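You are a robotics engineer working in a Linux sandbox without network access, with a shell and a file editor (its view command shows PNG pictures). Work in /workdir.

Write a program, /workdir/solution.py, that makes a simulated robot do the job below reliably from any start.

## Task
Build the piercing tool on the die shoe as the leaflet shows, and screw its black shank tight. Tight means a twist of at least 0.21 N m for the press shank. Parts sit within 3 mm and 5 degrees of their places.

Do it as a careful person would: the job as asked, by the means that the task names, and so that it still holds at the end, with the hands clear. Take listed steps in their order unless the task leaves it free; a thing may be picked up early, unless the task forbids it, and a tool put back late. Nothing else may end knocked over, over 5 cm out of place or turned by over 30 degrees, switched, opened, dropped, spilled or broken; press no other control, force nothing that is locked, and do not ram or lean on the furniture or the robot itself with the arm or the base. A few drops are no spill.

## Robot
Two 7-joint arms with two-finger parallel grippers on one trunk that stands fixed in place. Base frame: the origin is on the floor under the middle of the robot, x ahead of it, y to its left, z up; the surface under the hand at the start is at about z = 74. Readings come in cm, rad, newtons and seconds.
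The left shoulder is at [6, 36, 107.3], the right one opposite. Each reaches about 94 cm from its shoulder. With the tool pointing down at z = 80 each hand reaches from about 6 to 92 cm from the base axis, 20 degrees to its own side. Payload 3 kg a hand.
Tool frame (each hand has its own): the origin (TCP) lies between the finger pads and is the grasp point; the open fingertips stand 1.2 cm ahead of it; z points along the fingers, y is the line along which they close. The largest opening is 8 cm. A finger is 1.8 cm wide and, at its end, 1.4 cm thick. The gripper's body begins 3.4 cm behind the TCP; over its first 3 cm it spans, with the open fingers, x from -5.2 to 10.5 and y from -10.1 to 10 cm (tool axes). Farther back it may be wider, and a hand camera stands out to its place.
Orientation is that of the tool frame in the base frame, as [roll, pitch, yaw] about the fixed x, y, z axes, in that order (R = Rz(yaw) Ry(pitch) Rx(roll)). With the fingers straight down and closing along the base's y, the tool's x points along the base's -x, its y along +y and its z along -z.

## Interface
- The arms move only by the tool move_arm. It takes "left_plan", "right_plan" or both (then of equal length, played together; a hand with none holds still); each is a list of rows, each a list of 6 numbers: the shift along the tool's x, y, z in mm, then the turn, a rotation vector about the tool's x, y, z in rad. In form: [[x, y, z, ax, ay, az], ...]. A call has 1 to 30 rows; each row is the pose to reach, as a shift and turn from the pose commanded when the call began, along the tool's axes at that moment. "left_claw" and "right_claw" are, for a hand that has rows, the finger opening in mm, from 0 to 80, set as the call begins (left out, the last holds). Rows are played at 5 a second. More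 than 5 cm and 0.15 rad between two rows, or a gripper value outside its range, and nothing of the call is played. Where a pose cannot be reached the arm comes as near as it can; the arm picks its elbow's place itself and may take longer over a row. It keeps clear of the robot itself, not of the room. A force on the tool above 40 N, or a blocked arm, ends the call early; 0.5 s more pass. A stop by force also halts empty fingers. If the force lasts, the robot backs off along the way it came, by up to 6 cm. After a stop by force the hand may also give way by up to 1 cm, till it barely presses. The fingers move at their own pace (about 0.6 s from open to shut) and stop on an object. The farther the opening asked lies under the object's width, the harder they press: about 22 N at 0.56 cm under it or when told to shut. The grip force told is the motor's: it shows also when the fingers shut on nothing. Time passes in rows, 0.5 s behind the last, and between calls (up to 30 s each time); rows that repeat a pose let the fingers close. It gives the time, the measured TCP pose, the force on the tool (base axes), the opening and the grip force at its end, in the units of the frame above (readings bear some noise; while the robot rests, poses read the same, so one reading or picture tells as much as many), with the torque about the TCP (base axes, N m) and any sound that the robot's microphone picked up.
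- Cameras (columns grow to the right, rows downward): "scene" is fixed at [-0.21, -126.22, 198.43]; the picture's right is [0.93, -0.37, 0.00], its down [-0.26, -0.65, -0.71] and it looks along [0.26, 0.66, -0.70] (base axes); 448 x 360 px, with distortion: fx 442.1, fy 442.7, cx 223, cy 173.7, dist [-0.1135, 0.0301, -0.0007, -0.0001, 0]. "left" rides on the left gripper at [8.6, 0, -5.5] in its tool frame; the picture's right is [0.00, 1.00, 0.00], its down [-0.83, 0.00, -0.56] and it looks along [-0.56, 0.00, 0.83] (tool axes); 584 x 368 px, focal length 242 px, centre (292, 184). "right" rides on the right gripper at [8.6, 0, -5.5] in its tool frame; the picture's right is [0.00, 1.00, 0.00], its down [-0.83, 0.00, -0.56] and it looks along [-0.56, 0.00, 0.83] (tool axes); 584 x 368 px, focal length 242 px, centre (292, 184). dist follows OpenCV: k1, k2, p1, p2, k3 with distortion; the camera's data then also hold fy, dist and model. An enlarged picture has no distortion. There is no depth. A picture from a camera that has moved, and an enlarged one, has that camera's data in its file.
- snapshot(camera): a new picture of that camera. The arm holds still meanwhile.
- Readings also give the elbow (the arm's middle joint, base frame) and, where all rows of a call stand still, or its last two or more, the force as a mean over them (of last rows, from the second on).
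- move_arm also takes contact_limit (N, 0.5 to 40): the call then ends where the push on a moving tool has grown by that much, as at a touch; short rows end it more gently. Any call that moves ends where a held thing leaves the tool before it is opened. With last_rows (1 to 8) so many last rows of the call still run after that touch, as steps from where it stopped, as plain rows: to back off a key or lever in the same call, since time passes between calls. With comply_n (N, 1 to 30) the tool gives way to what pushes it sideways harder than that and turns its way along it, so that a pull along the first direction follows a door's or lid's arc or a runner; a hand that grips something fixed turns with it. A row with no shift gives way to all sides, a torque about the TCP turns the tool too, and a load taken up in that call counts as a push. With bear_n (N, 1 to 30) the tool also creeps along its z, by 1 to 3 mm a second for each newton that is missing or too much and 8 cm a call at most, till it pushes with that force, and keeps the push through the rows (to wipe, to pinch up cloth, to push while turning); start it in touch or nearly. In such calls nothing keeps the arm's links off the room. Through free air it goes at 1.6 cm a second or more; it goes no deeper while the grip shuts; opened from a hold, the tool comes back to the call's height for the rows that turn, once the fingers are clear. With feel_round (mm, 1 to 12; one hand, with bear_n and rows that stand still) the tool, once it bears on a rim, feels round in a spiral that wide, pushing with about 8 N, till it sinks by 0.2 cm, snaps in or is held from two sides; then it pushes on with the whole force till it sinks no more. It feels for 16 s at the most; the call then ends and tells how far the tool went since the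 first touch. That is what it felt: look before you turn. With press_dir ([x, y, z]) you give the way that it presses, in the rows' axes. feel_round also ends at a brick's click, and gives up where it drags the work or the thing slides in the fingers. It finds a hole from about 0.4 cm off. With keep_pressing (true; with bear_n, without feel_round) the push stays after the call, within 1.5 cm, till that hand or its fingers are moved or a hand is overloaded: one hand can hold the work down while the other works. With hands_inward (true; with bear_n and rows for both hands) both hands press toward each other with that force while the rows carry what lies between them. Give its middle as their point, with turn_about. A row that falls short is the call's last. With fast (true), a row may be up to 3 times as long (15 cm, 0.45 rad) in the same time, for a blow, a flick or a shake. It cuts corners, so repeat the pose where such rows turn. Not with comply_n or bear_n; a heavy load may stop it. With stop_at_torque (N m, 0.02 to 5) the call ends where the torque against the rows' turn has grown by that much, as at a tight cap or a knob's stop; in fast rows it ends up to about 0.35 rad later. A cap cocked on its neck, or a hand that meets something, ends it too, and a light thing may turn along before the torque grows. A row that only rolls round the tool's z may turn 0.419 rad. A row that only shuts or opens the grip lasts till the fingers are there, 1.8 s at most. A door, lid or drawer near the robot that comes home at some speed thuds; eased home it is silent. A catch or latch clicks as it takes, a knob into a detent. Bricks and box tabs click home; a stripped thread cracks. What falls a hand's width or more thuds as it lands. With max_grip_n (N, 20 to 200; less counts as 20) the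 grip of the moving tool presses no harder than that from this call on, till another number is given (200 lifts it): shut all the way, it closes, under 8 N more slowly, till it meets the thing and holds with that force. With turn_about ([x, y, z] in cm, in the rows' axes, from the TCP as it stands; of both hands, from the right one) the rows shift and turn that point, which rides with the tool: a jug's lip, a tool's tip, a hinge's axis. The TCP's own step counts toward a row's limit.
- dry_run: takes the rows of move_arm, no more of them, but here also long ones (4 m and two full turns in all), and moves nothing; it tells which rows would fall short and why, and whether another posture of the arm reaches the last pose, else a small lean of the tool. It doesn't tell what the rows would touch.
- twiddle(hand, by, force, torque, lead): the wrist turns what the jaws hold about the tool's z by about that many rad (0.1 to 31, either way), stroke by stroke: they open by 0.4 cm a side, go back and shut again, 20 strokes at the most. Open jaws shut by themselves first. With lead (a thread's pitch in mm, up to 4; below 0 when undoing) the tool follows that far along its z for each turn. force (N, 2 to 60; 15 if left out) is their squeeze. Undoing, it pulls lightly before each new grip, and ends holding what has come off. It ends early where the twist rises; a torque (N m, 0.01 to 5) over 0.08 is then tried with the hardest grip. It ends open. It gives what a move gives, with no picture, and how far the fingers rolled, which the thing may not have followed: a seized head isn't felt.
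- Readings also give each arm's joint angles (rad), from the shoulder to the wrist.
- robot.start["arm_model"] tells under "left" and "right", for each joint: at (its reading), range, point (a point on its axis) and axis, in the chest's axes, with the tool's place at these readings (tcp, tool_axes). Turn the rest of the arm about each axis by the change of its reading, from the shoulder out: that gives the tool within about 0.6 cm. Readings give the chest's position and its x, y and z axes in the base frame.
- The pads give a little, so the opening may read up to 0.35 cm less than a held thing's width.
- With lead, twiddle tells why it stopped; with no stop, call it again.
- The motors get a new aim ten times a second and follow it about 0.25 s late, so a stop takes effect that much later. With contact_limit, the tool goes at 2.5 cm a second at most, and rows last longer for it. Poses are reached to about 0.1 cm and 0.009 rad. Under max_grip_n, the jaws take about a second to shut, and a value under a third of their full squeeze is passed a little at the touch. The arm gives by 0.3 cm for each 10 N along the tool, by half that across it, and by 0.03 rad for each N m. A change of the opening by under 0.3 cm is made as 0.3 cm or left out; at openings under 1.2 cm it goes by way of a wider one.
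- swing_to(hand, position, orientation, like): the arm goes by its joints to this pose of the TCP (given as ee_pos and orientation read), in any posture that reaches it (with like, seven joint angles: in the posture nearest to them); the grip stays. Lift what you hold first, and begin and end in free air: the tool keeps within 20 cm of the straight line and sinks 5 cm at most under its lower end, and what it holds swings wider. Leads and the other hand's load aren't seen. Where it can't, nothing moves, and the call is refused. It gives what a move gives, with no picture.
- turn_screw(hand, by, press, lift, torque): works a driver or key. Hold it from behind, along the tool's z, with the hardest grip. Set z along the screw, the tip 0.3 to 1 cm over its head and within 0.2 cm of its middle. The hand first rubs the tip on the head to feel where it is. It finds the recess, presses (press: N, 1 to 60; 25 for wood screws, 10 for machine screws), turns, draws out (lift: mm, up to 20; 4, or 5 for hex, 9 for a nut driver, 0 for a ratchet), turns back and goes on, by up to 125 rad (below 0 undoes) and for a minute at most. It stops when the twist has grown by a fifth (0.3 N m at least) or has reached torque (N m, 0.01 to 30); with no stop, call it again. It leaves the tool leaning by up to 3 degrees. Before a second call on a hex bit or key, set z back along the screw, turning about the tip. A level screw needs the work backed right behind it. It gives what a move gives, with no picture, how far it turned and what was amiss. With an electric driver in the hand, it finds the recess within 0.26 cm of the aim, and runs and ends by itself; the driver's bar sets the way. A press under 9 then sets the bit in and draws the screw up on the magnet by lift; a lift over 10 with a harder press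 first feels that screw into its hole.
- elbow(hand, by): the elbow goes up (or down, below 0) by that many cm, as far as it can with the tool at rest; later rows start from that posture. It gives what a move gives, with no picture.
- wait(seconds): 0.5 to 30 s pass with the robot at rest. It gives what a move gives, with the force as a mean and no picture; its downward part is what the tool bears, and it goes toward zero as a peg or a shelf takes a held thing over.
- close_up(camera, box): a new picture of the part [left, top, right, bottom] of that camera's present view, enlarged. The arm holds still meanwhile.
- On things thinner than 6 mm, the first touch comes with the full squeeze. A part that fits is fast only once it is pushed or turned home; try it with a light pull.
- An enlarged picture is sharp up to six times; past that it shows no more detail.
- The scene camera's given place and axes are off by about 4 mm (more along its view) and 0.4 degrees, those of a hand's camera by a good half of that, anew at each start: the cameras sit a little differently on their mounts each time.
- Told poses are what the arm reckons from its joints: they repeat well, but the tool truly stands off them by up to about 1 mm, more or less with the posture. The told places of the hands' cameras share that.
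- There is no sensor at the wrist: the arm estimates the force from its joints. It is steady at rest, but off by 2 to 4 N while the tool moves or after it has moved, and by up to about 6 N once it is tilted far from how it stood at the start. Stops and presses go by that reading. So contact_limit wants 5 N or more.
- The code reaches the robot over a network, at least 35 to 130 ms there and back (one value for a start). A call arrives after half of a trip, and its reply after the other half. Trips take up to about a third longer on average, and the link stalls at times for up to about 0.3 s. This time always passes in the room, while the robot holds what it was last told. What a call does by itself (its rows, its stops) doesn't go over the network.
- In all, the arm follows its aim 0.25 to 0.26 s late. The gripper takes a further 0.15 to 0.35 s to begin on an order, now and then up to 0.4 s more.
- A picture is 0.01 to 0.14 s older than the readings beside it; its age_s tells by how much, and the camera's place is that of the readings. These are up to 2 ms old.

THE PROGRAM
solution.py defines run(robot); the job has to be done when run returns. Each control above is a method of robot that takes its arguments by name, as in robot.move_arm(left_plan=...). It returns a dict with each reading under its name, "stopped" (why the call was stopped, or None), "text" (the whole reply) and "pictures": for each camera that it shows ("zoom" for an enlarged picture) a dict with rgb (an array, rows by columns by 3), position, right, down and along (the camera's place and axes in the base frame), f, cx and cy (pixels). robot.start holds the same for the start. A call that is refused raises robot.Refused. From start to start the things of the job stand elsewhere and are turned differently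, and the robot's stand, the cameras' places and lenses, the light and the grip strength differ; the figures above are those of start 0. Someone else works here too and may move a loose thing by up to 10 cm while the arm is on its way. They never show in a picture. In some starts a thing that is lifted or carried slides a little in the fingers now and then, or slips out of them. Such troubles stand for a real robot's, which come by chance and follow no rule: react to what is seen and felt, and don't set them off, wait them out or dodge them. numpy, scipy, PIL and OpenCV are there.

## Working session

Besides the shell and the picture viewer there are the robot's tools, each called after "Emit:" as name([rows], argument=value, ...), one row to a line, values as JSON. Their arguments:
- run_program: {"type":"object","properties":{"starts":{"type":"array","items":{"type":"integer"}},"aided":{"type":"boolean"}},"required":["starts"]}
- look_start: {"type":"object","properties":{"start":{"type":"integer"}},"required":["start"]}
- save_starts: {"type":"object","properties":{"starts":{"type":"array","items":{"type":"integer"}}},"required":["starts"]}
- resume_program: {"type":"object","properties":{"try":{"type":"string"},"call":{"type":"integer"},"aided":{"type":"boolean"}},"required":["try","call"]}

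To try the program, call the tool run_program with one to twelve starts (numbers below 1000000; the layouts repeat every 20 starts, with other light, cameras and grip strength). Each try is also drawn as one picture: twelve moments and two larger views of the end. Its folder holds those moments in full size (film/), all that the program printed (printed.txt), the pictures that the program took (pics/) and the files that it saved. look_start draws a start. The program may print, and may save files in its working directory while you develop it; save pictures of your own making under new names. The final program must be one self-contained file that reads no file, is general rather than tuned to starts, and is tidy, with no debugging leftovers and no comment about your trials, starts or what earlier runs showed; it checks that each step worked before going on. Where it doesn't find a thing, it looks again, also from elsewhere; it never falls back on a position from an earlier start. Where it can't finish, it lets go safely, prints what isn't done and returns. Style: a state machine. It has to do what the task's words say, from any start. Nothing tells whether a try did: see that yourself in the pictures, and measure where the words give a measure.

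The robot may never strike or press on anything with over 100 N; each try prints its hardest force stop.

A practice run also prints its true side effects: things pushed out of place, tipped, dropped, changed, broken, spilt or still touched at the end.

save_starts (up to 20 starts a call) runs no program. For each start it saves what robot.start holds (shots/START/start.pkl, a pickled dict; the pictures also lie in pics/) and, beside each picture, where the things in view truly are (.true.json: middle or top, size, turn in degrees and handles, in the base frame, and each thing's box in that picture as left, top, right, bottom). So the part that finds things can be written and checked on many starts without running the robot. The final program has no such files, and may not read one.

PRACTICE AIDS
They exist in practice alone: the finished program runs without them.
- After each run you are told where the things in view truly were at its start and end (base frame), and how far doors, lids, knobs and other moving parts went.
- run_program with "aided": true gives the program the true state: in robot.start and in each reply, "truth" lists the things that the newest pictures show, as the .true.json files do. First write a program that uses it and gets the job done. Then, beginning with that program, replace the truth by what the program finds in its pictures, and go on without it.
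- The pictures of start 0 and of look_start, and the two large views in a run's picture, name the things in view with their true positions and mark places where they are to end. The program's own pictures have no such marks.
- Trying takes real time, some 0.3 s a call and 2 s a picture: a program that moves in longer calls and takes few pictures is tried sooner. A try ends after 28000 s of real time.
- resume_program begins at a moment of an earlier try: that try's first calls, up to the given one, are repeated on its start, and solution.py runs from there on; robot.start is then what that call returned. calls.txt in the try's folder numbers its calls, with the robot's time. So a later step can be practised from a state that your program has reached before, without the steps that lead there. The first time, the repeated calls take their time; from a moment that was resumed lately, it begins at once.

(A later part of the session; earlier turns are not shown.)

View /workdir/dev/ev053a.png

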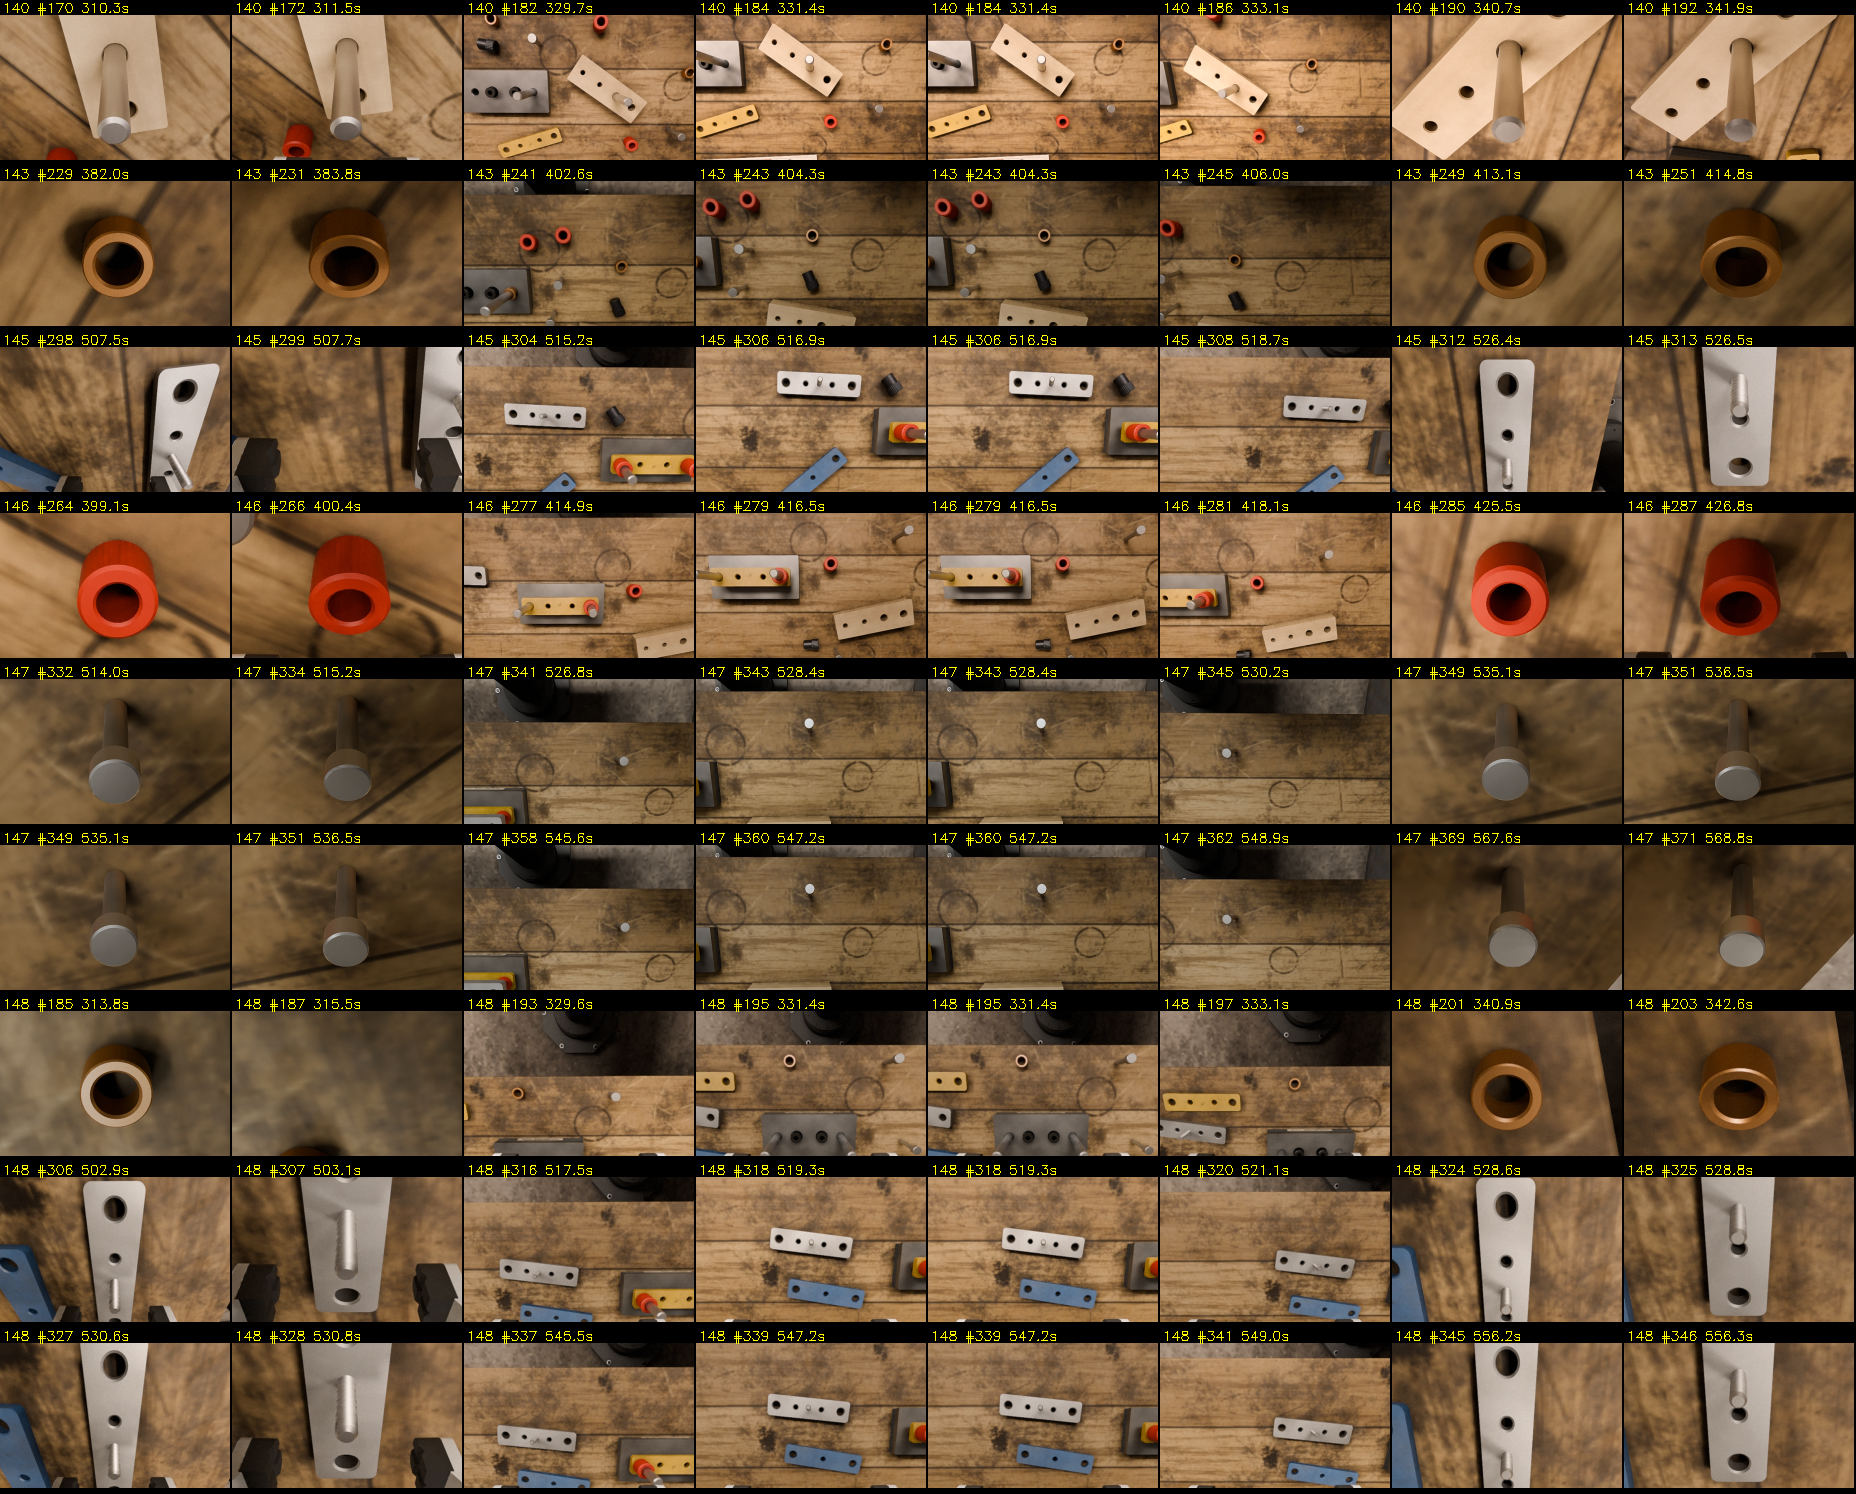

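View /workdir/dev/ev053b.png

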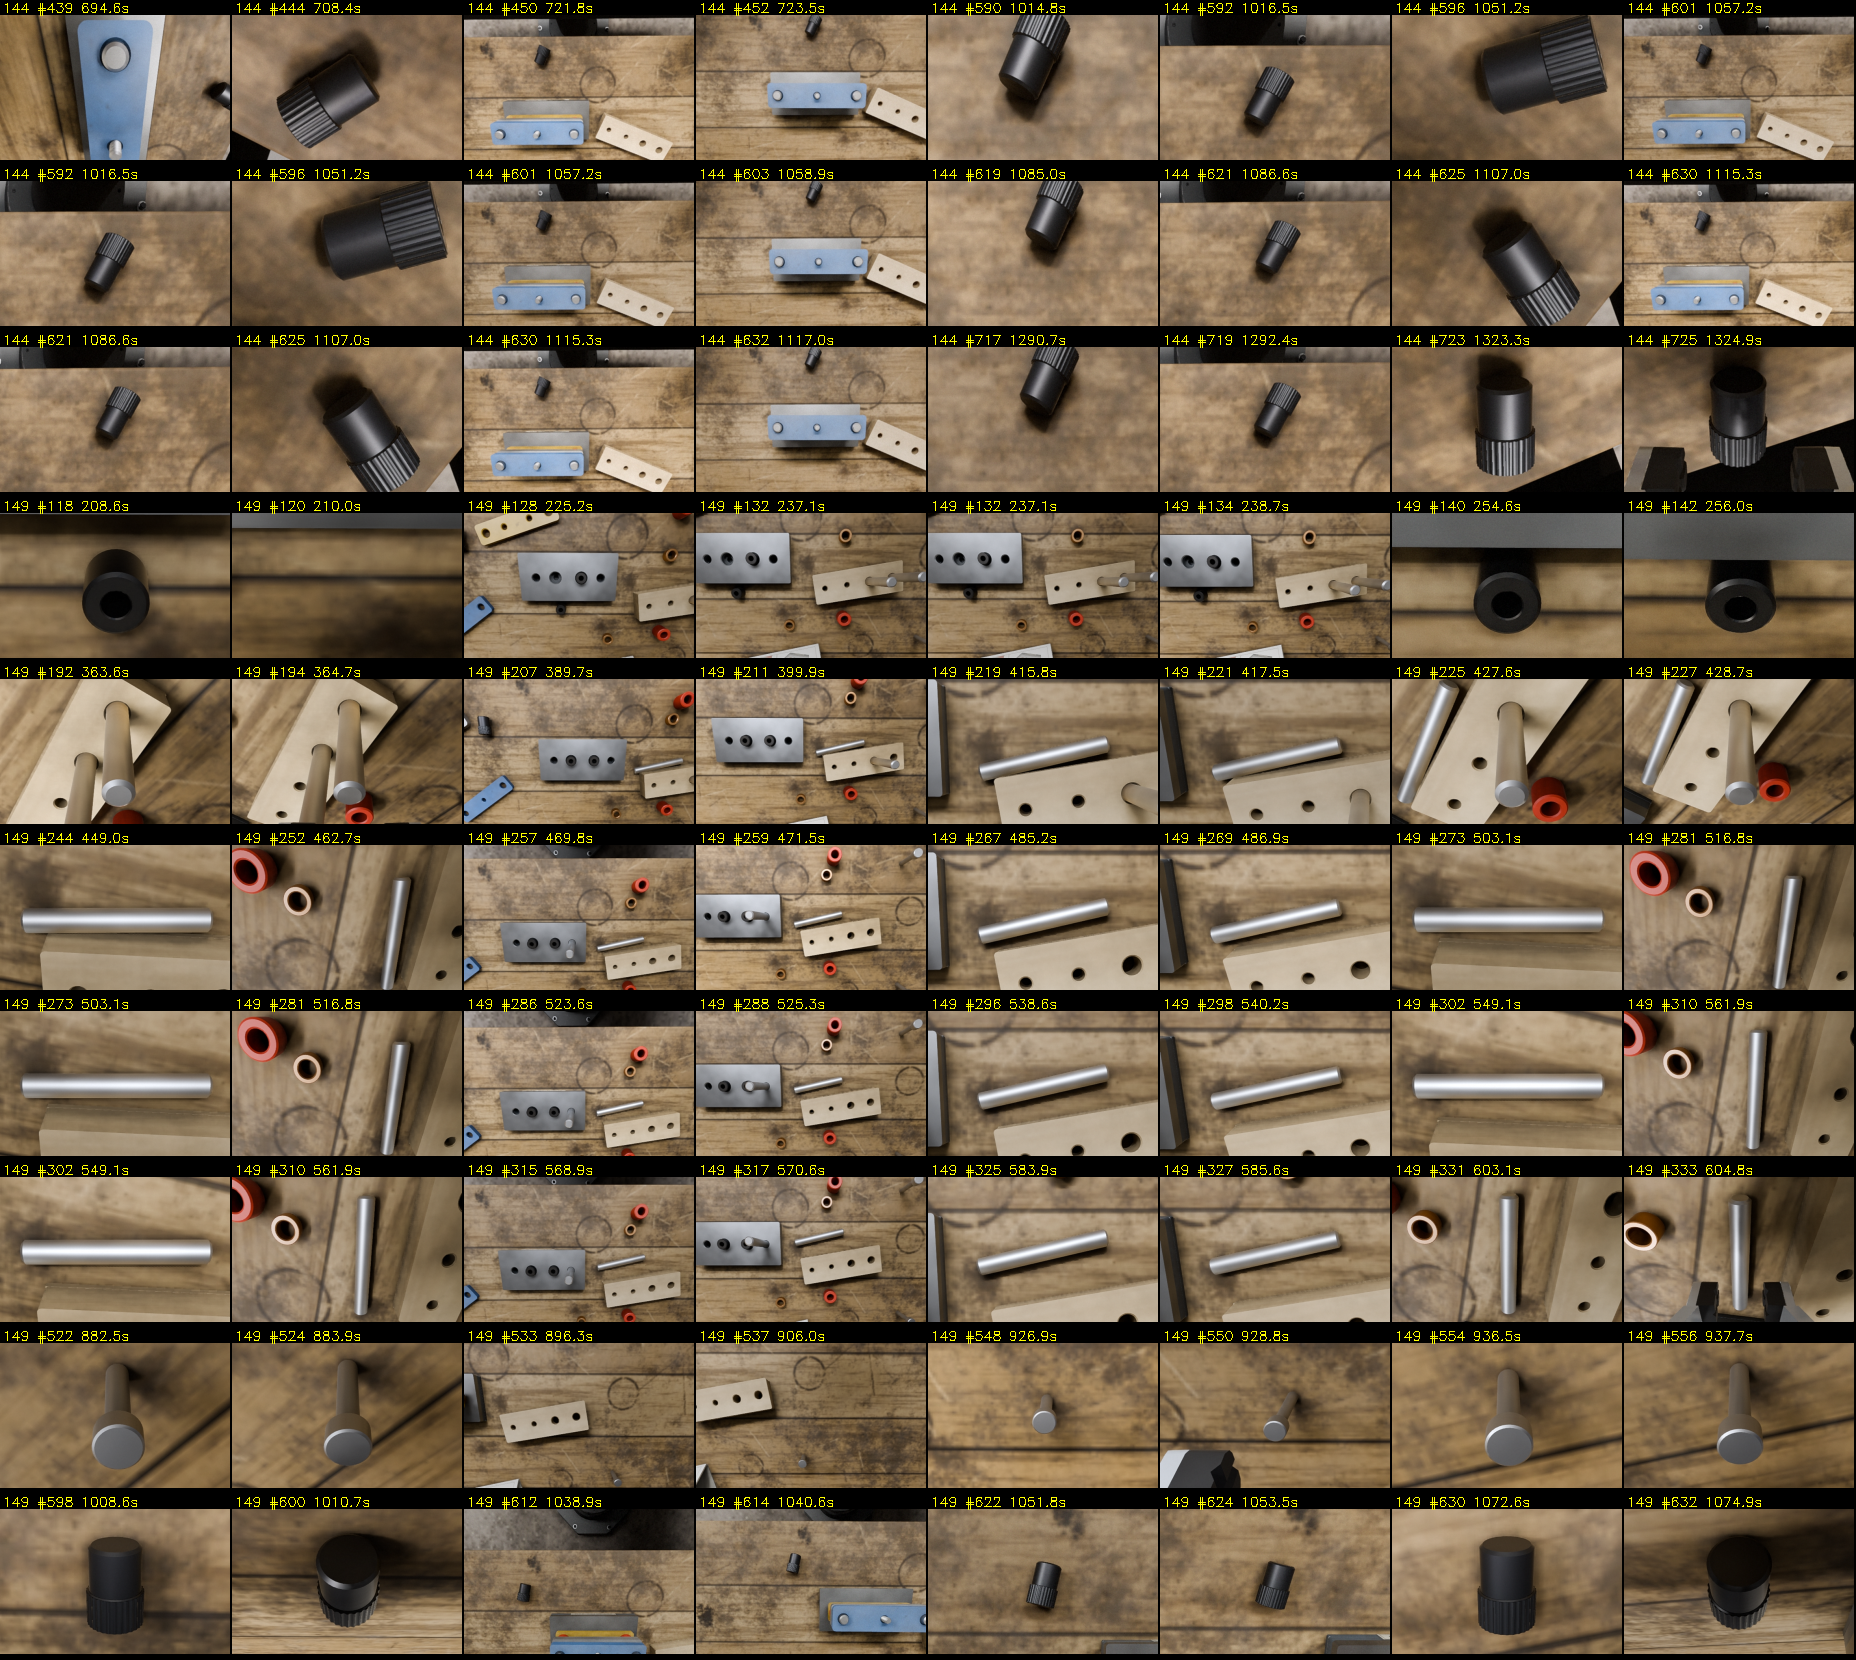

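```bash
cd /workdir && cp solution.py final_v1.py && cp -r src src_ctx9 && cat dev/hooks.py && cat dev/off.py && cat res.sh lg.sh
```

```text
# ======================================================================= dev hooks
import pickle, time, traceback, sys
np.set_printoptions(precision=2, suppress=True, linewidth=200)
_LOG = open('log.txt', 'w')
_SIGHT = []
def log(*a):
    print(*a, file=_LOG, flush=True)
def _fmt(T):
    return f"{T[:3,3]} rv{Rotation.from_matrix(T[:3,:3]).as_rotvec()*100}"
class Spy:
    def __init__(s, robot):
        s.r = robot; s.start = robot.start; s.Refused = robot.Refused; s.n = 0; s.truth = robot.start.get('truth'); s.t = 0
    def __getattr__(s, name):
        f = getattr(s.r, name)
        def call(**k):
            try: o = f(**k)
            except s.Refused as e: log('REFUSED', name, e); print('refused', e); s.n += 1; raise
            s.n += 1
            if o.get('truth'): s.truth = o['truth']
            s.t = o.get('time', s.t)
            side = k.get('hand') or ('left' if 'left_plan' in k else 'right')
            opts = {a: b for a, b in k.items() if not a.endswith('_plan')}
            if name == 'dry_run':
                if 'every row' not in o['text']: log(f'    #{s.n} dry {side}', o['text'][:150])
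            elif name in ('close_up', 'snapshot'):
                for p in o['pictures'].values(): p['n'] = s.n; p['truth'] = o.get('truth')
            else:
                extra = [l for l in o['text'].split('\n') if not l.startswith(('time', 'left_', 'right_', 'chest', 'stops so far', 'left joints', 'right joints'))]
                extra = [l.replace('; the commanded pose now lies on the row\'s line, as far along as the tool got', '').replace('the force on the tool changed by as much as was asked', 'contact') for l in extra]
                T = make_pose(o[side + '_ee_pos'], Rotation.from_euler('xyz', o[side + '_orientation']).as_matrix())
                log(f"    #{s.n} {o['time']:.0f}s {name if name!='move_arm' else ''} {side[0]} {opts or ''} p{T[:3,3]} a{tool_angles(T)*(1,100,100)} F{np.array(o[side+'_ft_force'])} T{np.array(o[side+'_torque'])} o{o[side+'_opening']} g{o[side+'_gripper_force']} el{o[side+'_elbow'][2]:.0f}", *extra)
            return o
        return call
_refine = Sighting.refine
def refine(self, spread, frame=None):
    before = self.__dict__.get('first')
    out = _refine(self, spread, frame)
    if sys._getframe(1).f_code.co_name not in ('calibrate', 'fit'):
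        d = self.pose[:3, 3] - self.first[:3, 3]
        rv = Rotation.from_matrix(self.pose[:3, :3] @ inverse(self.first[:3, :3])).as_rotvec()
        log(f"  SEE {sys._getframe(1).f_code.co_name} {self.kind.name} sc {self.score:.2f} n {[e.shape[1] for _, e in self.shown]} at {self.pose[:3,3]} d {d} r {rv*100}")
        for k, (v, e) in enumerate(self.shown[:2]):
            im = v.rgb[:, :, ::-1].copy()
            for u in v.project(apply(self.pose, e[0])): cv2.circle(im, tuple(np.round(u * 16).astype(int)), 14, (0, 255, 0), -1, cv2.LINE_AA, 4)
            cv2.putText(im, f"{JOB.robot.n} {sys._getframe(1).f_code.co_name} {self.score:.2f}", (3, 18), 0, .6, (255, 255, 0), 2)
            cv2.imwrite(f'fit_{JOB.robot.n:04d}_{k}.jpg', im)
    return out
Sighting.refine = refine
_sinit = Sighting.__init__
def sinit(self, thing, *a, **k):
    self.first = thing.pose; _sinit(self, thing, *a, **k)
Sighting.__init__ = sinit
_cal = Hand.calibrate
def cal(self, *a):
    ok = _cal(self, *a); log('CAL', self.side, ok, 'mount', self.mount[:3, 3], 'off', self.offset, 'lens', _fmt(self.lens), 'shoe', _fmt(self.shoe) if ok else None); return ok
Hand.calibrate = cal
_mg = Job.measure_grip
def mg(self, *a):
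    g = self.grip.copy(); ok = _mg(self, *a)
    log('  GRIP', self.grip[:3, 3], 'was', g[:3, 3], 'turn', Rotation.from_matrix(self.grip[:3, :3] @ g[:3, :3].T).as_rotvec() * 100)
    return ok
Job.measure_grip = mg
_view_of = Hand.view_of
VIEWS = []
def view_of(self, picture):
    v = _view_of(self, picture); VIEWS.append((picture.get('n'), self.side, v.camera, v.tool, v.opening, v.focal, v.centre)); return v
Hand.view_of = view_of
NAMES = {'guide pillar': PILLAR, 'die button': BUTTON, 'bronze pillar collar': COLLAR, 'red rubber spring': SPRING, 'piercing punch': PUNCH, 'yellow stripper plate': STRIPPER,
         'punch plate': HOLDER, 'blue top plate': TOP, 'press shank': SHANK, 'die shoe': SHOE, 'pillar block': BLOCK, 'leaflet': LEAFLET}
def true_thing(t):
    k = NAMES[t['name']]; yaw = np.radians(t['yaw'])
    if k is LEAFLET:
        R = turn(yaw, 0, np.radians(60)); foot = np.array([t['centre'][0], t['centre'][1], 74]) - turn(yaw) @ (0, 9.65, 0)
        return Thing(k, make_pose(foot + R @ (0, 15.3, -8), R))
    R = turn(yaw, np.radians(t['tilt']))
    return Thing(k, make_pose(np.array(t['centre']) - R[:, 2] * k.shape.height / 2, R))
import io, base64, zlib
RESUME = None
class _P(pickle.Pickler):
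    def persistent_id(s, o):
        if isinstance(o, Kind): return ('g', [k for k, v in globals().items() if v is o][0])
        if isinstance(o, Spy): return ('robot',)
        if isinstance(o, type) and globals().get(o.__name__) is o and o.__module__ == Job.__module__: return ('g', o.__name__)
        if isinstance(o, np.ndarray) and o.size > 100000: return ('zeros', o.shape)
class _U(pickle.Unpickler):
    def persistent_load(s, p):
        return globals()[p[1]] if p[0] == 'g' else s.robot if p[0] == 'robot' else np.zeros(p[1], np.uint8)
SNAPS = {}
def snap(job, state):
    b = io.BytesIO(); _P(b, 4).dump((job, state.__name__)); SNAPS.setdefault(job.robot.n, zlib.compress(b.getvalue()))
def run(robot):
    global JOB
    spy = Spy(robot)
    if RESUME:
        u = _U(io.BytesIO(zlib.decompress(base64.b64decode(RESUME[1])))); u.robot = spy; spy.n = RESUME[0]
        job, name = u.load(); state = getattr(job, name)
        spy.start = {**job.hands[0].reading, **robot.start, 'pictures': {h.side: h.whole_view for h in job.hands}}
        for k, v in Job(spy).__dict__.items(): job.__dict__.setdefault(k, v)
        if isinstance(job.lost, list): job.lost = job.lost[0] if job.lost else None
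        for h in job.hands:
            for k, v in Hand(spy, h.side).__dict__.items(): h.__dict__.setdefault(k, v)
            if 'left_ee_pos' in robot.start: h.reading = robot.start
    else:
        job = Job(spy); state = job.survey
    JOB = job
    t0 = time.time()
    try:
        while state:
            log(f'STATE {state.__name__} {job.part.kind.name + " " + job.grasp.aim if job.part else ""} #{job.robot.n} real {time.time()-t0:.0f} cpu {time.process_time():.0f}')
            snap(job, state)
            if STOP and STOP(job, state): break
            state = job.step(state) if hasattr(job, 'step') else state()
    except Exception as e:
        log(traceback.format_exc()); print('FAILED', repr(e))
    pickle.dump(VIEWS, open('views.pkl', 'wb')); pickle.dump(SNAPS, open('snaps.pkl', 'wb'))
_ts = Bench.take_stock
def ts(self, *a, **k):
    before = list(self.things); d = _ts(self, *a, **k)
    nm = lambda t: f"{t.kind.name.split()[-1]}{'L' * bool(t.lying)}{t.middle.round(1).tolist()}".replace(' ', '')
    if before[1:]: log('  STOCK gone', *[nm(t) for t in before if t not in self.things], 'new', *[nm(t) for t in self.things if t not in before], 'doubts', *[nm(t) for t in d[:4]])
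    return d
Bench.take_stock = ts
_id = Bench.identify
def idf(self, views, place, *a):
    before = list(self.things); ok = _id(self, views, place, *a)
    log('  IDENT', place.round(1), *[f"{t.kind.name} {t.middle.round(1)} axis {t.pose[:3, 2]}" for t in self.things if t not in before])
    return ok
Bench.identify = idf
STOP = lambda job, state: len(job.setbacks) > 6
_Sinit = Setback.__init__
def _si(self, *a): _Sinit(self, *a); log('SETBACK', *a)
Setback.__init__ = _si

def _wrap_step(self, state):
    def inner():
        try: return state()
        except ValueError: log(traceback.format_exc()); raise
    return _step(self, state if state in (self.give_up, self.finish) else inner)
_step = Job.step; Job.step = _wrap_step
"""offline helper: exec the current sources, load state snapshots"""
import glob, os, pickle, zlib, io, sys, numpy as np
os.makedirs('/tmp/off', exist_ok=True); os.chdir('/tmp/off')
sys.path.insert(0, '/workdir/dev')
import types
M = types.ModuleType('solution'); sys.modules['solution'] = M
_src = ''.join(open(f).read() for f in sorted(glob.glob('/workdir/src/[a-z]_*.py'))) + open('/workdir/dev/hooks.py').read()
open('/tmp/off/src.py', 'w').write(_src)
exec(compile(_src, '/tmp/off/src.py', 'exec'), M.__dict__)
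globals().update({k: v for k, v in M.__dict__.items() if not k.startswith('__')})
def rundir(run): return glob.glob(f'/workdir/runs/{run}*')[0]
def snapshot(run, call):
    s = pickle.load(open(rundir(run) + '/snaps.pkl', 'rb'))
    u = M._U(io.BytesIO(zlib.decompress(s[call]))); u.robot = types.SimpleNamespace(n=0)
    job, name = u.load(); M.JOB = job
    return job
import cv2
def views_of(run):
    d = rundir(run); out = {}
    for n, side, camera, tool, opening, focal, centre in pickle.load(open(d + '/views.pkl', 'rb')):
        out[n] = (side, camera, tool, opening, focal, centre)
    return out
def view(run, n, vs=None):
    side, camera, tool, opening, focal, centre = (vs or views_of(run))[n]
    f = zoom_files(run)[n]
    return View({'rgb': cv2.imread(f)[:, :, ::-1].copy(), 'f': focal, 'cx': centre[0] + .5, 'cy': centre[1] + .5}, camera, tool, opening)

def zoom_files(run):
    d = rundir(run)
    calls = [int(l.split()[0]) for l in open(d + '/calls.txt') if 'close_up' in l]
    files = sorted(glob.glob(d + '/pics/*_zoom.png'), key=lambda f: int(os.path.basename(f).split('_')[0]))
    return dict(zip(calls[::-1], files[::-1]))
def survey(run, calibrated=True):
    """the survey views of a run and the true things"""
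    d = rundir(run); sv = pickle.load(open(d + '/survey.pkl', 'rb')); vs = {}
    for n, *rest in pickle.load(open(d + '/views.pkl', 'rb')):
        if calibrated or n not in vs: vs[n] = rest
    truth = {}
    for _, n, tr in sv:
        for t in tr or []: truth[t['name'], round(t['centre'][0]), round(t['centre'][1])] = t
    return [view(run, n, vs) for _, n, _ in sv], [true_thing(t) for t in truth.values() if t['name'] in NAMES], list(truth.values())
def draw(v, things, others=()):
    im = v.rgb[:, :, ::-1].copy()
    for t in things:
        e = v.visible_edges(t, others)
        if e.shape[1]:
            for u in v.project(apply(t.pose, e[0])): cv2.circle(im, tuple(np.round(u * 16).astype(int)), 9, (0, 255, 0), -1, cv2.LINE_AA, 4)
    return im
from u import grid
def sweep_views(run, lo=0, hi=29):
    vs = views_of(run)
    return [view(run, n, vs) for n in sorted(vs) if lo <= n <= hi]
Sighting.refine = M._refine
def stock_case(run, call, hi):
    """the bench of the state at this call, and the views taken up to hi"""
    job = snapshot(run, call); b = job.bench
    if job.part is not None and not job.part.built_in: b.things = [t for t in b.things if t is not job.part]
    return b, sweep_views(run, call + 1, hi)
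def nm(t): return f"{t.kind.name.split()[-1]}{'L' * bool(t.lying)}{t.middle.round(1).tolist()}t{np.degrees(np.arccos(np.clip(t.pose[2,2],-1,1))):.0f}".replace(' ', '')
Bench.take_stock = M._ts
#!/bin/bash
# usage: res.sh TRY CALL [dev files]: builds solution.py that resumes from that state snapshot
cd /workdir; t=$1; c=$2; shift; shift
./mk.sh "$@"
python3 - "$t" "$c" <<'PY' >> solution.py
import pickle,base64,sys,glob
d=glob.glob(f'runs/{sys.argv[1]}*')[0]
s=pickle.load(open(d+'/snaps.pkl','rb')); c=int(sys.argv[2])
print(f"RESUME = ({c}, {base64.b64encode(s[c])!r})")
PY
#!/bin/bash
# lg.sh RUN lo hi : log lines between call numbers
awk -v lo=$2 -v hi=$3 '{ if (match($0,/#[0-9]+/)) n=substr($0,RSTART+1,RLENGTH-1)+0; if (n>=lo && n<=hi) print }' /workdir/runs/$1*/log.txt | sed -e 's/ T\[[^]]*\]//' -e 's/  */ /g' | sed -e 's/ stops so far.*at [0-9]* N//' | cut -c1-${4:-200}
```

```bash
cd /workdir && sed -n 515,800p solution.py
```

```text
    @property
    def well_shown(self):
        return sum(edges.shape[1] > 4 * self.MIN_EDGES for _, edges in self.shown) > 1

    def scores(self, pose, shifts, step):
        """The summed agreement of the edges for each shift; step is the finest detail that counts."""
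        return sum((view.agreement(pose, edges, shifts, view.blur_for(pose[:3, 3], step)).sum(1)
                    for view, edges in self.shown), np.zeros(len(shifts)))

    @property
    def score(self):
        """Mean agreement, at most 1, of the edges that fix the thing along an axis; its worst axis counts."""
        agreed, total = np.zeros((2, 3)), np.full(3, 1e-9)
        for view, edges in self.shown:
            points = apply(self.pose, edges[0])
            pixels, normals = view.normals(points, edges[1] @ self.pose[:3, :3].T)
            moved = view.project(points + 0.01 * self.pose[:3, :3].T[:, None]) - pixels
            weights = ((moved * normals).sum(-1) / 0.01) ** 2
            agreed += [weights @ view.agreement(self.pose, edges, np.zeros((1, 3)), view.blur_for(points[0], detail))[0]
                       for detail in (0.035, 0.09)]
            total += weights.sum(1)
        return (agreed / total).min(1).max()

    @property
    def belief(self):
        """The score, raised or lowered as the picture's shade suits the kind; for wide views."""
        dark = np.concatenate([[0.5]] + [view.dark(Thing(self.kind, self.pose).filling) for view, _ in self.shown])
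        return self.score * np.interp(dark.mean(), (0, 1), self.kind.shade)

    def search(self, directions, reach, axis=Z, swing=0.0):
        """Tries shifts up to reach along the directions and turns up to swing, ever more finely."""
        step, size = min(reach / 6, 0.12), self.kind.size
        while True:
            count = int(np.ceil(reach / step))
            shifts = lattice(*[np.arange(-count, count + 1) * step] * len(directions)) @ np.array(directions)
            turns = int(np.ceil(swing * size / step / 1.5))
            middle = Thing(self.kind, self.pose).middle
            poses = [make_pose(middle) @ nudge(np.r_[0, 0, 0, angle * axis]) @ make_pose(-middle) @ self.pose
                     for angle in np.linspace(-swing, swing, 2 * turns + 1)]
            self.keep_best(poses, shifts, step)
            if step < 0.035:
                return self
            reach, swing, step = 1.5 * step, min(swing, 2 * step / size), step / 2.5

    def tumble(self):
        """Tries random shifts and turns of all sorts, ever smaller ones."""
        random = np.random.default_rng(0)
        for step in np.geomspace(0.25, 0.025, 15):
            middle = Thing(self.kind, self.pose).middle
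            turns = random.normal(size=(11, 3)) * (1, 1, not self.kind.round) * step / self.kind.size
            shifts = random.normal(size=(50, 3)) * step
            turns[0] = shifts[0] = 0
            poses = [make_pose(middle) @ nudge(np.r_[0, 0, 0, self.pose[:3, :3] @ angles]) @ make_pose(-middle)
                     @ self.pose for angles in turns]
            self.keep_best(poses, shifts, step)
        return self

    def keep_best(self, poses, shifts, step):
        scores = np.array([self.scores(pose, shifts, step) for pose in poses])
        which, where = np.unravel_index(scores.argmax(), scores.shape)
        self.pose = shifted(poses[which], shifts[where])
        self.renew()

    def refine(self, spread, frame=None):
        """Least squares; spread holds how far each shift and turn along the frame's axes may go."""
        frame = make_pose(self.pose[:3, 3]) if frame is None else frame
        start, spread = inverse(frame) @ self.pose, np.array(spread)
        step = np.zeros(6)
        for reach in (4, 2.5, 2) if self.shown else ():
            found = [view.match(self.pose, edges, reach) for view, edges in self.shown]

            def errors(trial):
                pose = frame @ nudge(trial * spread) @ start
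                return np.concatenate([edge_errors(view, pose, edges, matches)
                                       for (view, edges), matches in zip(self.shown, found)] + [2 * trial])

            step = least_squares(errors, step, max_nfev=10).x
            self.pose = frame @ nudge(step * spread) @ start
        return self


# ------------------------------------------------------------------------------- finding things


@lru_cache(None)
def marks(kind, posture):
    """Some edges that show from above, on a thing that rests at the origin: lengthwise ones and crosswise ones."""
    thing = Thing(kind, kind.resting((0, 0, 0), 0, posture))
    found = []
    for eye in 40 * Z + 15 * np.array([X, -X, Y, -Y]):
        points, directions = kind.shape.edges(apply(inverse(thing.pose), eye))
        points, directions = apply(thing.pose, points), directions @ thing.pose[:3, :3].T
        shows = ~thing.hides(points, eye) & (abs(directions[:, 2]) < 0.9) & (points[:, 2] < 13)
        found.append(np.c_[points, heading(directions.T)][shows])
    found = np.random.default_rng(0).permutation(np.concatenate(found))
    lengthwise = np.cos(2 * found[:, 3]) > 0
    return [found[group][:32 if kind.round else 50] for group in (lengthwise, ~lengthwise)]


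class Relief:
    """The edges of several views, laid on level planes. A thing's edges coincide only at their true height."""

    CELL, LEVEL, DIRECTIONS = 0.2, 0.3, 8
    DARKNESS = DIRECTIONS       # the one response that is not an edge's

    def __init__(self, views, floor, bounds=None):
        self.views, self.floor = views, floor
        corners = np.concatenate([view.from_above[0] for view in views]) if bounds is None else bounds[:, :2]
        self.low = corners.min(0) - 4
        self.size = ((corners.max(0) + 4 - self.low) / self.CELL).astype(int)
        self.levels = {}

    def responses(self, level):
        """For each direction and cell, in hundredths, how clearly an edge runs that way through it."""
        if level not in self.levels:
            total = np.zeros((*self.size, 4), np.float32)
            for view in self.views:
                eye, (corners, layers) = view.eye, view.from_above
                stretch = (eye[2] - TABLE) / (eye[2] - self.floor - level * self.LEVEL)
                row, column = 10 * (eye[:2] + (self.low - eye[:2]) * stretch - corners[0])
                step = 10 * self.CELL * stretch
                total += cv2.warpAffine(layers, np.array([[step, 0, column], [0, step, row]]), total.shape[1::-1],
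                                        flags=cv2.INTER_LINEAR | cv2.WARP_INVERSE_MAP)
            field = total[..., :3] / np.maximum(total[..., 3:], 2)
            angles = 2 * np.pi * np.arange(self.DIRECTIONS) / self.DIRECTIONS
            mixes = np.r_[np.outer(np.cos(angles), X) - np.outer(np.sin(angles), Y), [Z]]
            self.levels[level] = np.tensordot(np.float32(100 * mixes), field, (1, 2)).astype(np.int8)
        return self.levels[level]

    def nearest_direction(self, angles):
        return np.round(angles * self.DIRECTIONS / np.pi).astype(int) % self.DIRECTIONS

    def votes(self, points, directions):
        """For each cell, the mean response to these points of a thing that stands there."""
        total = np.zeros(self.size, np.int16)
        cells = np.round(points / (self.CELL, self.CELL, self.LEVEL)).astype(int)
        for (*offset, level), direction in zip(cells.tolist(), directions.tolist()):
            here, there = (tuple(slice(max(0, way * by), max(0, size + min(0, way * by)))
                                 for by, size in zip(offset, self.size)) for way in (-1, 1))
            total[here] += self.responses(level)[direction][there]
        return total / np.float32(100 * len(points))

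    def vote_maps(self, kind, posture, lift=0.0):
        """For each yaw of a thing in this posture, that high over the floor: the votes of all cells."""
        upright = not any(posture)
        span = 0.7 if kind is LEAFLET else 0.0 if kind.round and upright else 2 * np.pi
        if kind is not LEAFLET and (upright or kind.reversible and posture in kind.postures):
            span /= 2
        groups = marks(kind, posture)
        inside = Thing(kind, kind.resting(lift * Z, 0, posture)).filling[::3]
        steps = max(1, int(span * norm(groups[0][:, :2], axis=1).max() / 0.4))
        for yaw in (np.arange(steps) / steps - 0.5) * span:
            across = turn(yaw).T
            one, other = (self.votes(group[:, :3] @ across + lift * Z, self.nearest_direction(group[:, 3] + yaw))
                          for group in groups)
            votes = (2 * np.minimum(one, other) + one + other) / 4
            if kind.shade == BLACK:
                votes = 0.78 * votes + 0.22 * self.votes(inside @ across, np.full(len(inside), self.DARKNESS))
            yield yaw, votes

    def thing_at(self, cell, kind, yaw, posture, lift=0.0):
        return Thing(kind, kind.resting(np.r_[self.low + self.CELL * np.array(cell), self.floor + lift], yaw, posture))

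    def likeliest_places(self, kind, posture, count):
        """Things of this kind that may rest on the floor, each with its vote."""
        best, best_yaw = np.zeros((2, *self.size), np.float32)
        for yaw, votes in self.vote_maps(kind, posture):
            best_yaw[votes > best] = yaw
            best = np.maximum(best, votes)
        rows, columns = np.nonzero((best == maximum_filter(best, 9)) & (best > 0.1))
        peaks = sorted(zip(rows, columns), key=lambda peak: -best[peak])[:count]
        return [(best[peak], self.thing_at(peak, kind, best_yaw[peak], posture)) for peak in peaks]

    def likeliest_poses(self, kind, postures, lifts):
        """One thing of this kind in all these postures and at all these heights, the likeliest first."""
        found = [(votes.max(), np.unravel_index(votes.argmax(), votes.shape), kind, yaw, posture, lift)
                 for posture, lift in product(postures, lifts) for yaw, votes in self.vote_maps(kind, posture, lift)]
        return (self.thing_at(*entry[1:]) for entry in sorted(found, key=lambda entry: -entry[0])[:600])


# --------------------------------------------------------------------------------------- hands


def told_camera(picture):
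    axes = np.column_stack([picture["right"], picture["down"], picture["along"]])
    return make_pose(picture["position"], Rotation.from_matrix(axes).as_matrix())


class Hand:
    """One arm with its gripper and camera."""

    ROW_SHIFT, ROW_TURN, MOST_ROWS = 4.2, 0.13, 30
    WRIST = np.array([0, 0, -21.0])     # in the tool frame
    SWIVELS = (-0.9, 0.0, 0.9)          # the arm places its elbow itself
    UPPER_ARM, FOREARM, WRIST_LINK, FOREARM_KINK = 32.7, 39.3, 8.8, 0.21

    def __init__(self, robot, side):
        self.robot, self.side = robot, side
        self.sign = 1 if side == "left" else -1
        self.reading = robot.start
        self.aim = self.pose                                             # the pose last commanded
        model = robot.start["arm_model"][side]
        self.shoulder = np.add(robot.start["chest position"], model["point"][0])
        self.wrist_middle = self.sign * np.mean(model["range"][6])       # as a yaw, from the arm's bearing
        self.rest = tool_pose(self.shoulder + (32, self.sign * 26, 2))
        self.rest_joints = None
        self.whole_view = robot.start["pictures"][side]
        self.mount = inverse(self.pose) @ told_camera(self.whole_view)   # told camera in the tool frame
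        self.offset = np.zeros(3)                                        # told camera's error, base frame
        self.lens = np.eye(4)                                            # true camera in the told one's frame
        self.shoe = None                                                 # the shoe's pose as this arm sees it

    def read(self, name):
        return self.reading[f"{self.side}_{name}"]

    @property
    def pose(self):
        return make_pose(self.read("ee_pos"), Rotation.from_euler("xyz", self.read("orientation")).as_matrix())

    @property
    def opening(self):
        return self.read("opening")

    def bearing(self, pose):
        """The direction in which the arm reaches out to this pose."""
        return heading(apply(pose, self.WRIST) - self.shoulder)

    def wrist_angles(self, pose):
        """With the elbow upright, about how far the tool leans outward and how far the forearm points up."""
        offset = apply(pose, self.WRIST) - self.shoulder
        span = norm(offset[:2])
        tilt = np.arctan2(pose[:2, 2] @ offset[:2] / span, -pose[2, 2])
        out, up = span - self.WRIST_LINK * np.cos(tilt), offset[2] - self.WRIST_LINK * np.sin(tilt)
        far = np.hypot(out, up)
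        cosine = (self.FOREARM ** 2 + far ** 2 - self.UPPER_ARM ** 2) / (2 * self.FOREARM * far)
        return tilt, np.arctan2(up, out) - np.arccos(np.clip(cosine, -1, 1)) - self.FOREARM_KINK

    def forearm_skin(self, pose, swivels=(0.0,)):
        """Points round the forearm's lower end, in the base frame, with the elbow swung aside by these angles."""
        wrist, axis, skins = apply(pose, self.WRIST), pose[:3, 2], []
        upright = turn(self.bearing(pose), -self.wrist_angles(pose)[1]) @ X
        for swivel in swivels:
            along = Rotation.from_rotvec(swivel * (wrist - self.shoulder) / norm(wrist - self.shoulder)).apply(upright)
            across = np.cross(along, axis) / norm(np.cross(along, axis))
            joint = wrist - self.WRIST_LINK * np.cross(axis, across)
            skins.append(joint + FOREARM_SKIN @ np.array([along, across, np.cross(along, across)]))
        return np.concatenate(skins)

    def strain(self, pose):
        """How awkward a pose is for this arm: 0 for an easy one, about 1 near its limits."""
        span = norm((apply(pose, self.WRIST) - self.shoulder)[:2])
        yaw, pitch, _ = tool_angles(pose)
        askew = wrap(yaw - self.bearing(pose))
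        twist = abs(wrap(askew - self.wrist_middle))
        tilt, slope = self.wrist_angles(pose)
        bent_outward = tilt - slope - np.pi / 2
        excess = ((38 - span) / 10, (span - 64) / 14, (twist - 1.6) / 0.7, (bent_outward - 0.2) / 0.25)
        return sum(max(0, part) ** 2 for part in excess) + 0.1 * twist + 0.35 * (askew * pitch) ** 2

    def coordinates(self, pose, wrist):
        """Position and angles, with the yaw counted so that the last joint comes nearest to this angle."""
        yaw, pitch, roll = tool_angles(pose)
        near = self.bearing(pose) + wrist
        return np.r_[pose[:3, 3], near + wrap(yaw - near), pitch, roll]

    def between(self, poses, shift=ROW_SHIFT):
        """Evenly spaced poses from the commanded pose through all of these."""
        path, start = [], self.coordinates(self.aim, self.sign * self.read("joint angles")[6])
        for pose in poses:
            end = self.coordinates(pose, self.wrist_middle)
            if abs(wrap(end[3] - start[3])) < 0.1 and norm((end - start)[:2]) < 5:
                end[3] = start[3] + wrap(end[3] - start[3])
            count = int(np.ceil(max(norm((end - start)[:3]) / shift, norm((end - start)[3:]) / self.ROW_TURN, 1e-6)))
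            path += [tool_pose(point[:3], *point[3:]) for point in np.linspace(start, end, count + 1)[1:]]
            start = end
        return path

    def plan(self, path):
        steps = [as_step(inverse(self.aim) @ pose) for pose in path]
        return {f"{self.side}_plan": [np.r_[10 * step[:3], step[3:]].tolist() for step in steps]}

    def note(self, reading):
        """Takes in the reply to a call after which the commanded pose is where the tool is."""
        self.reading = reading
        self.aim = self.pose
```

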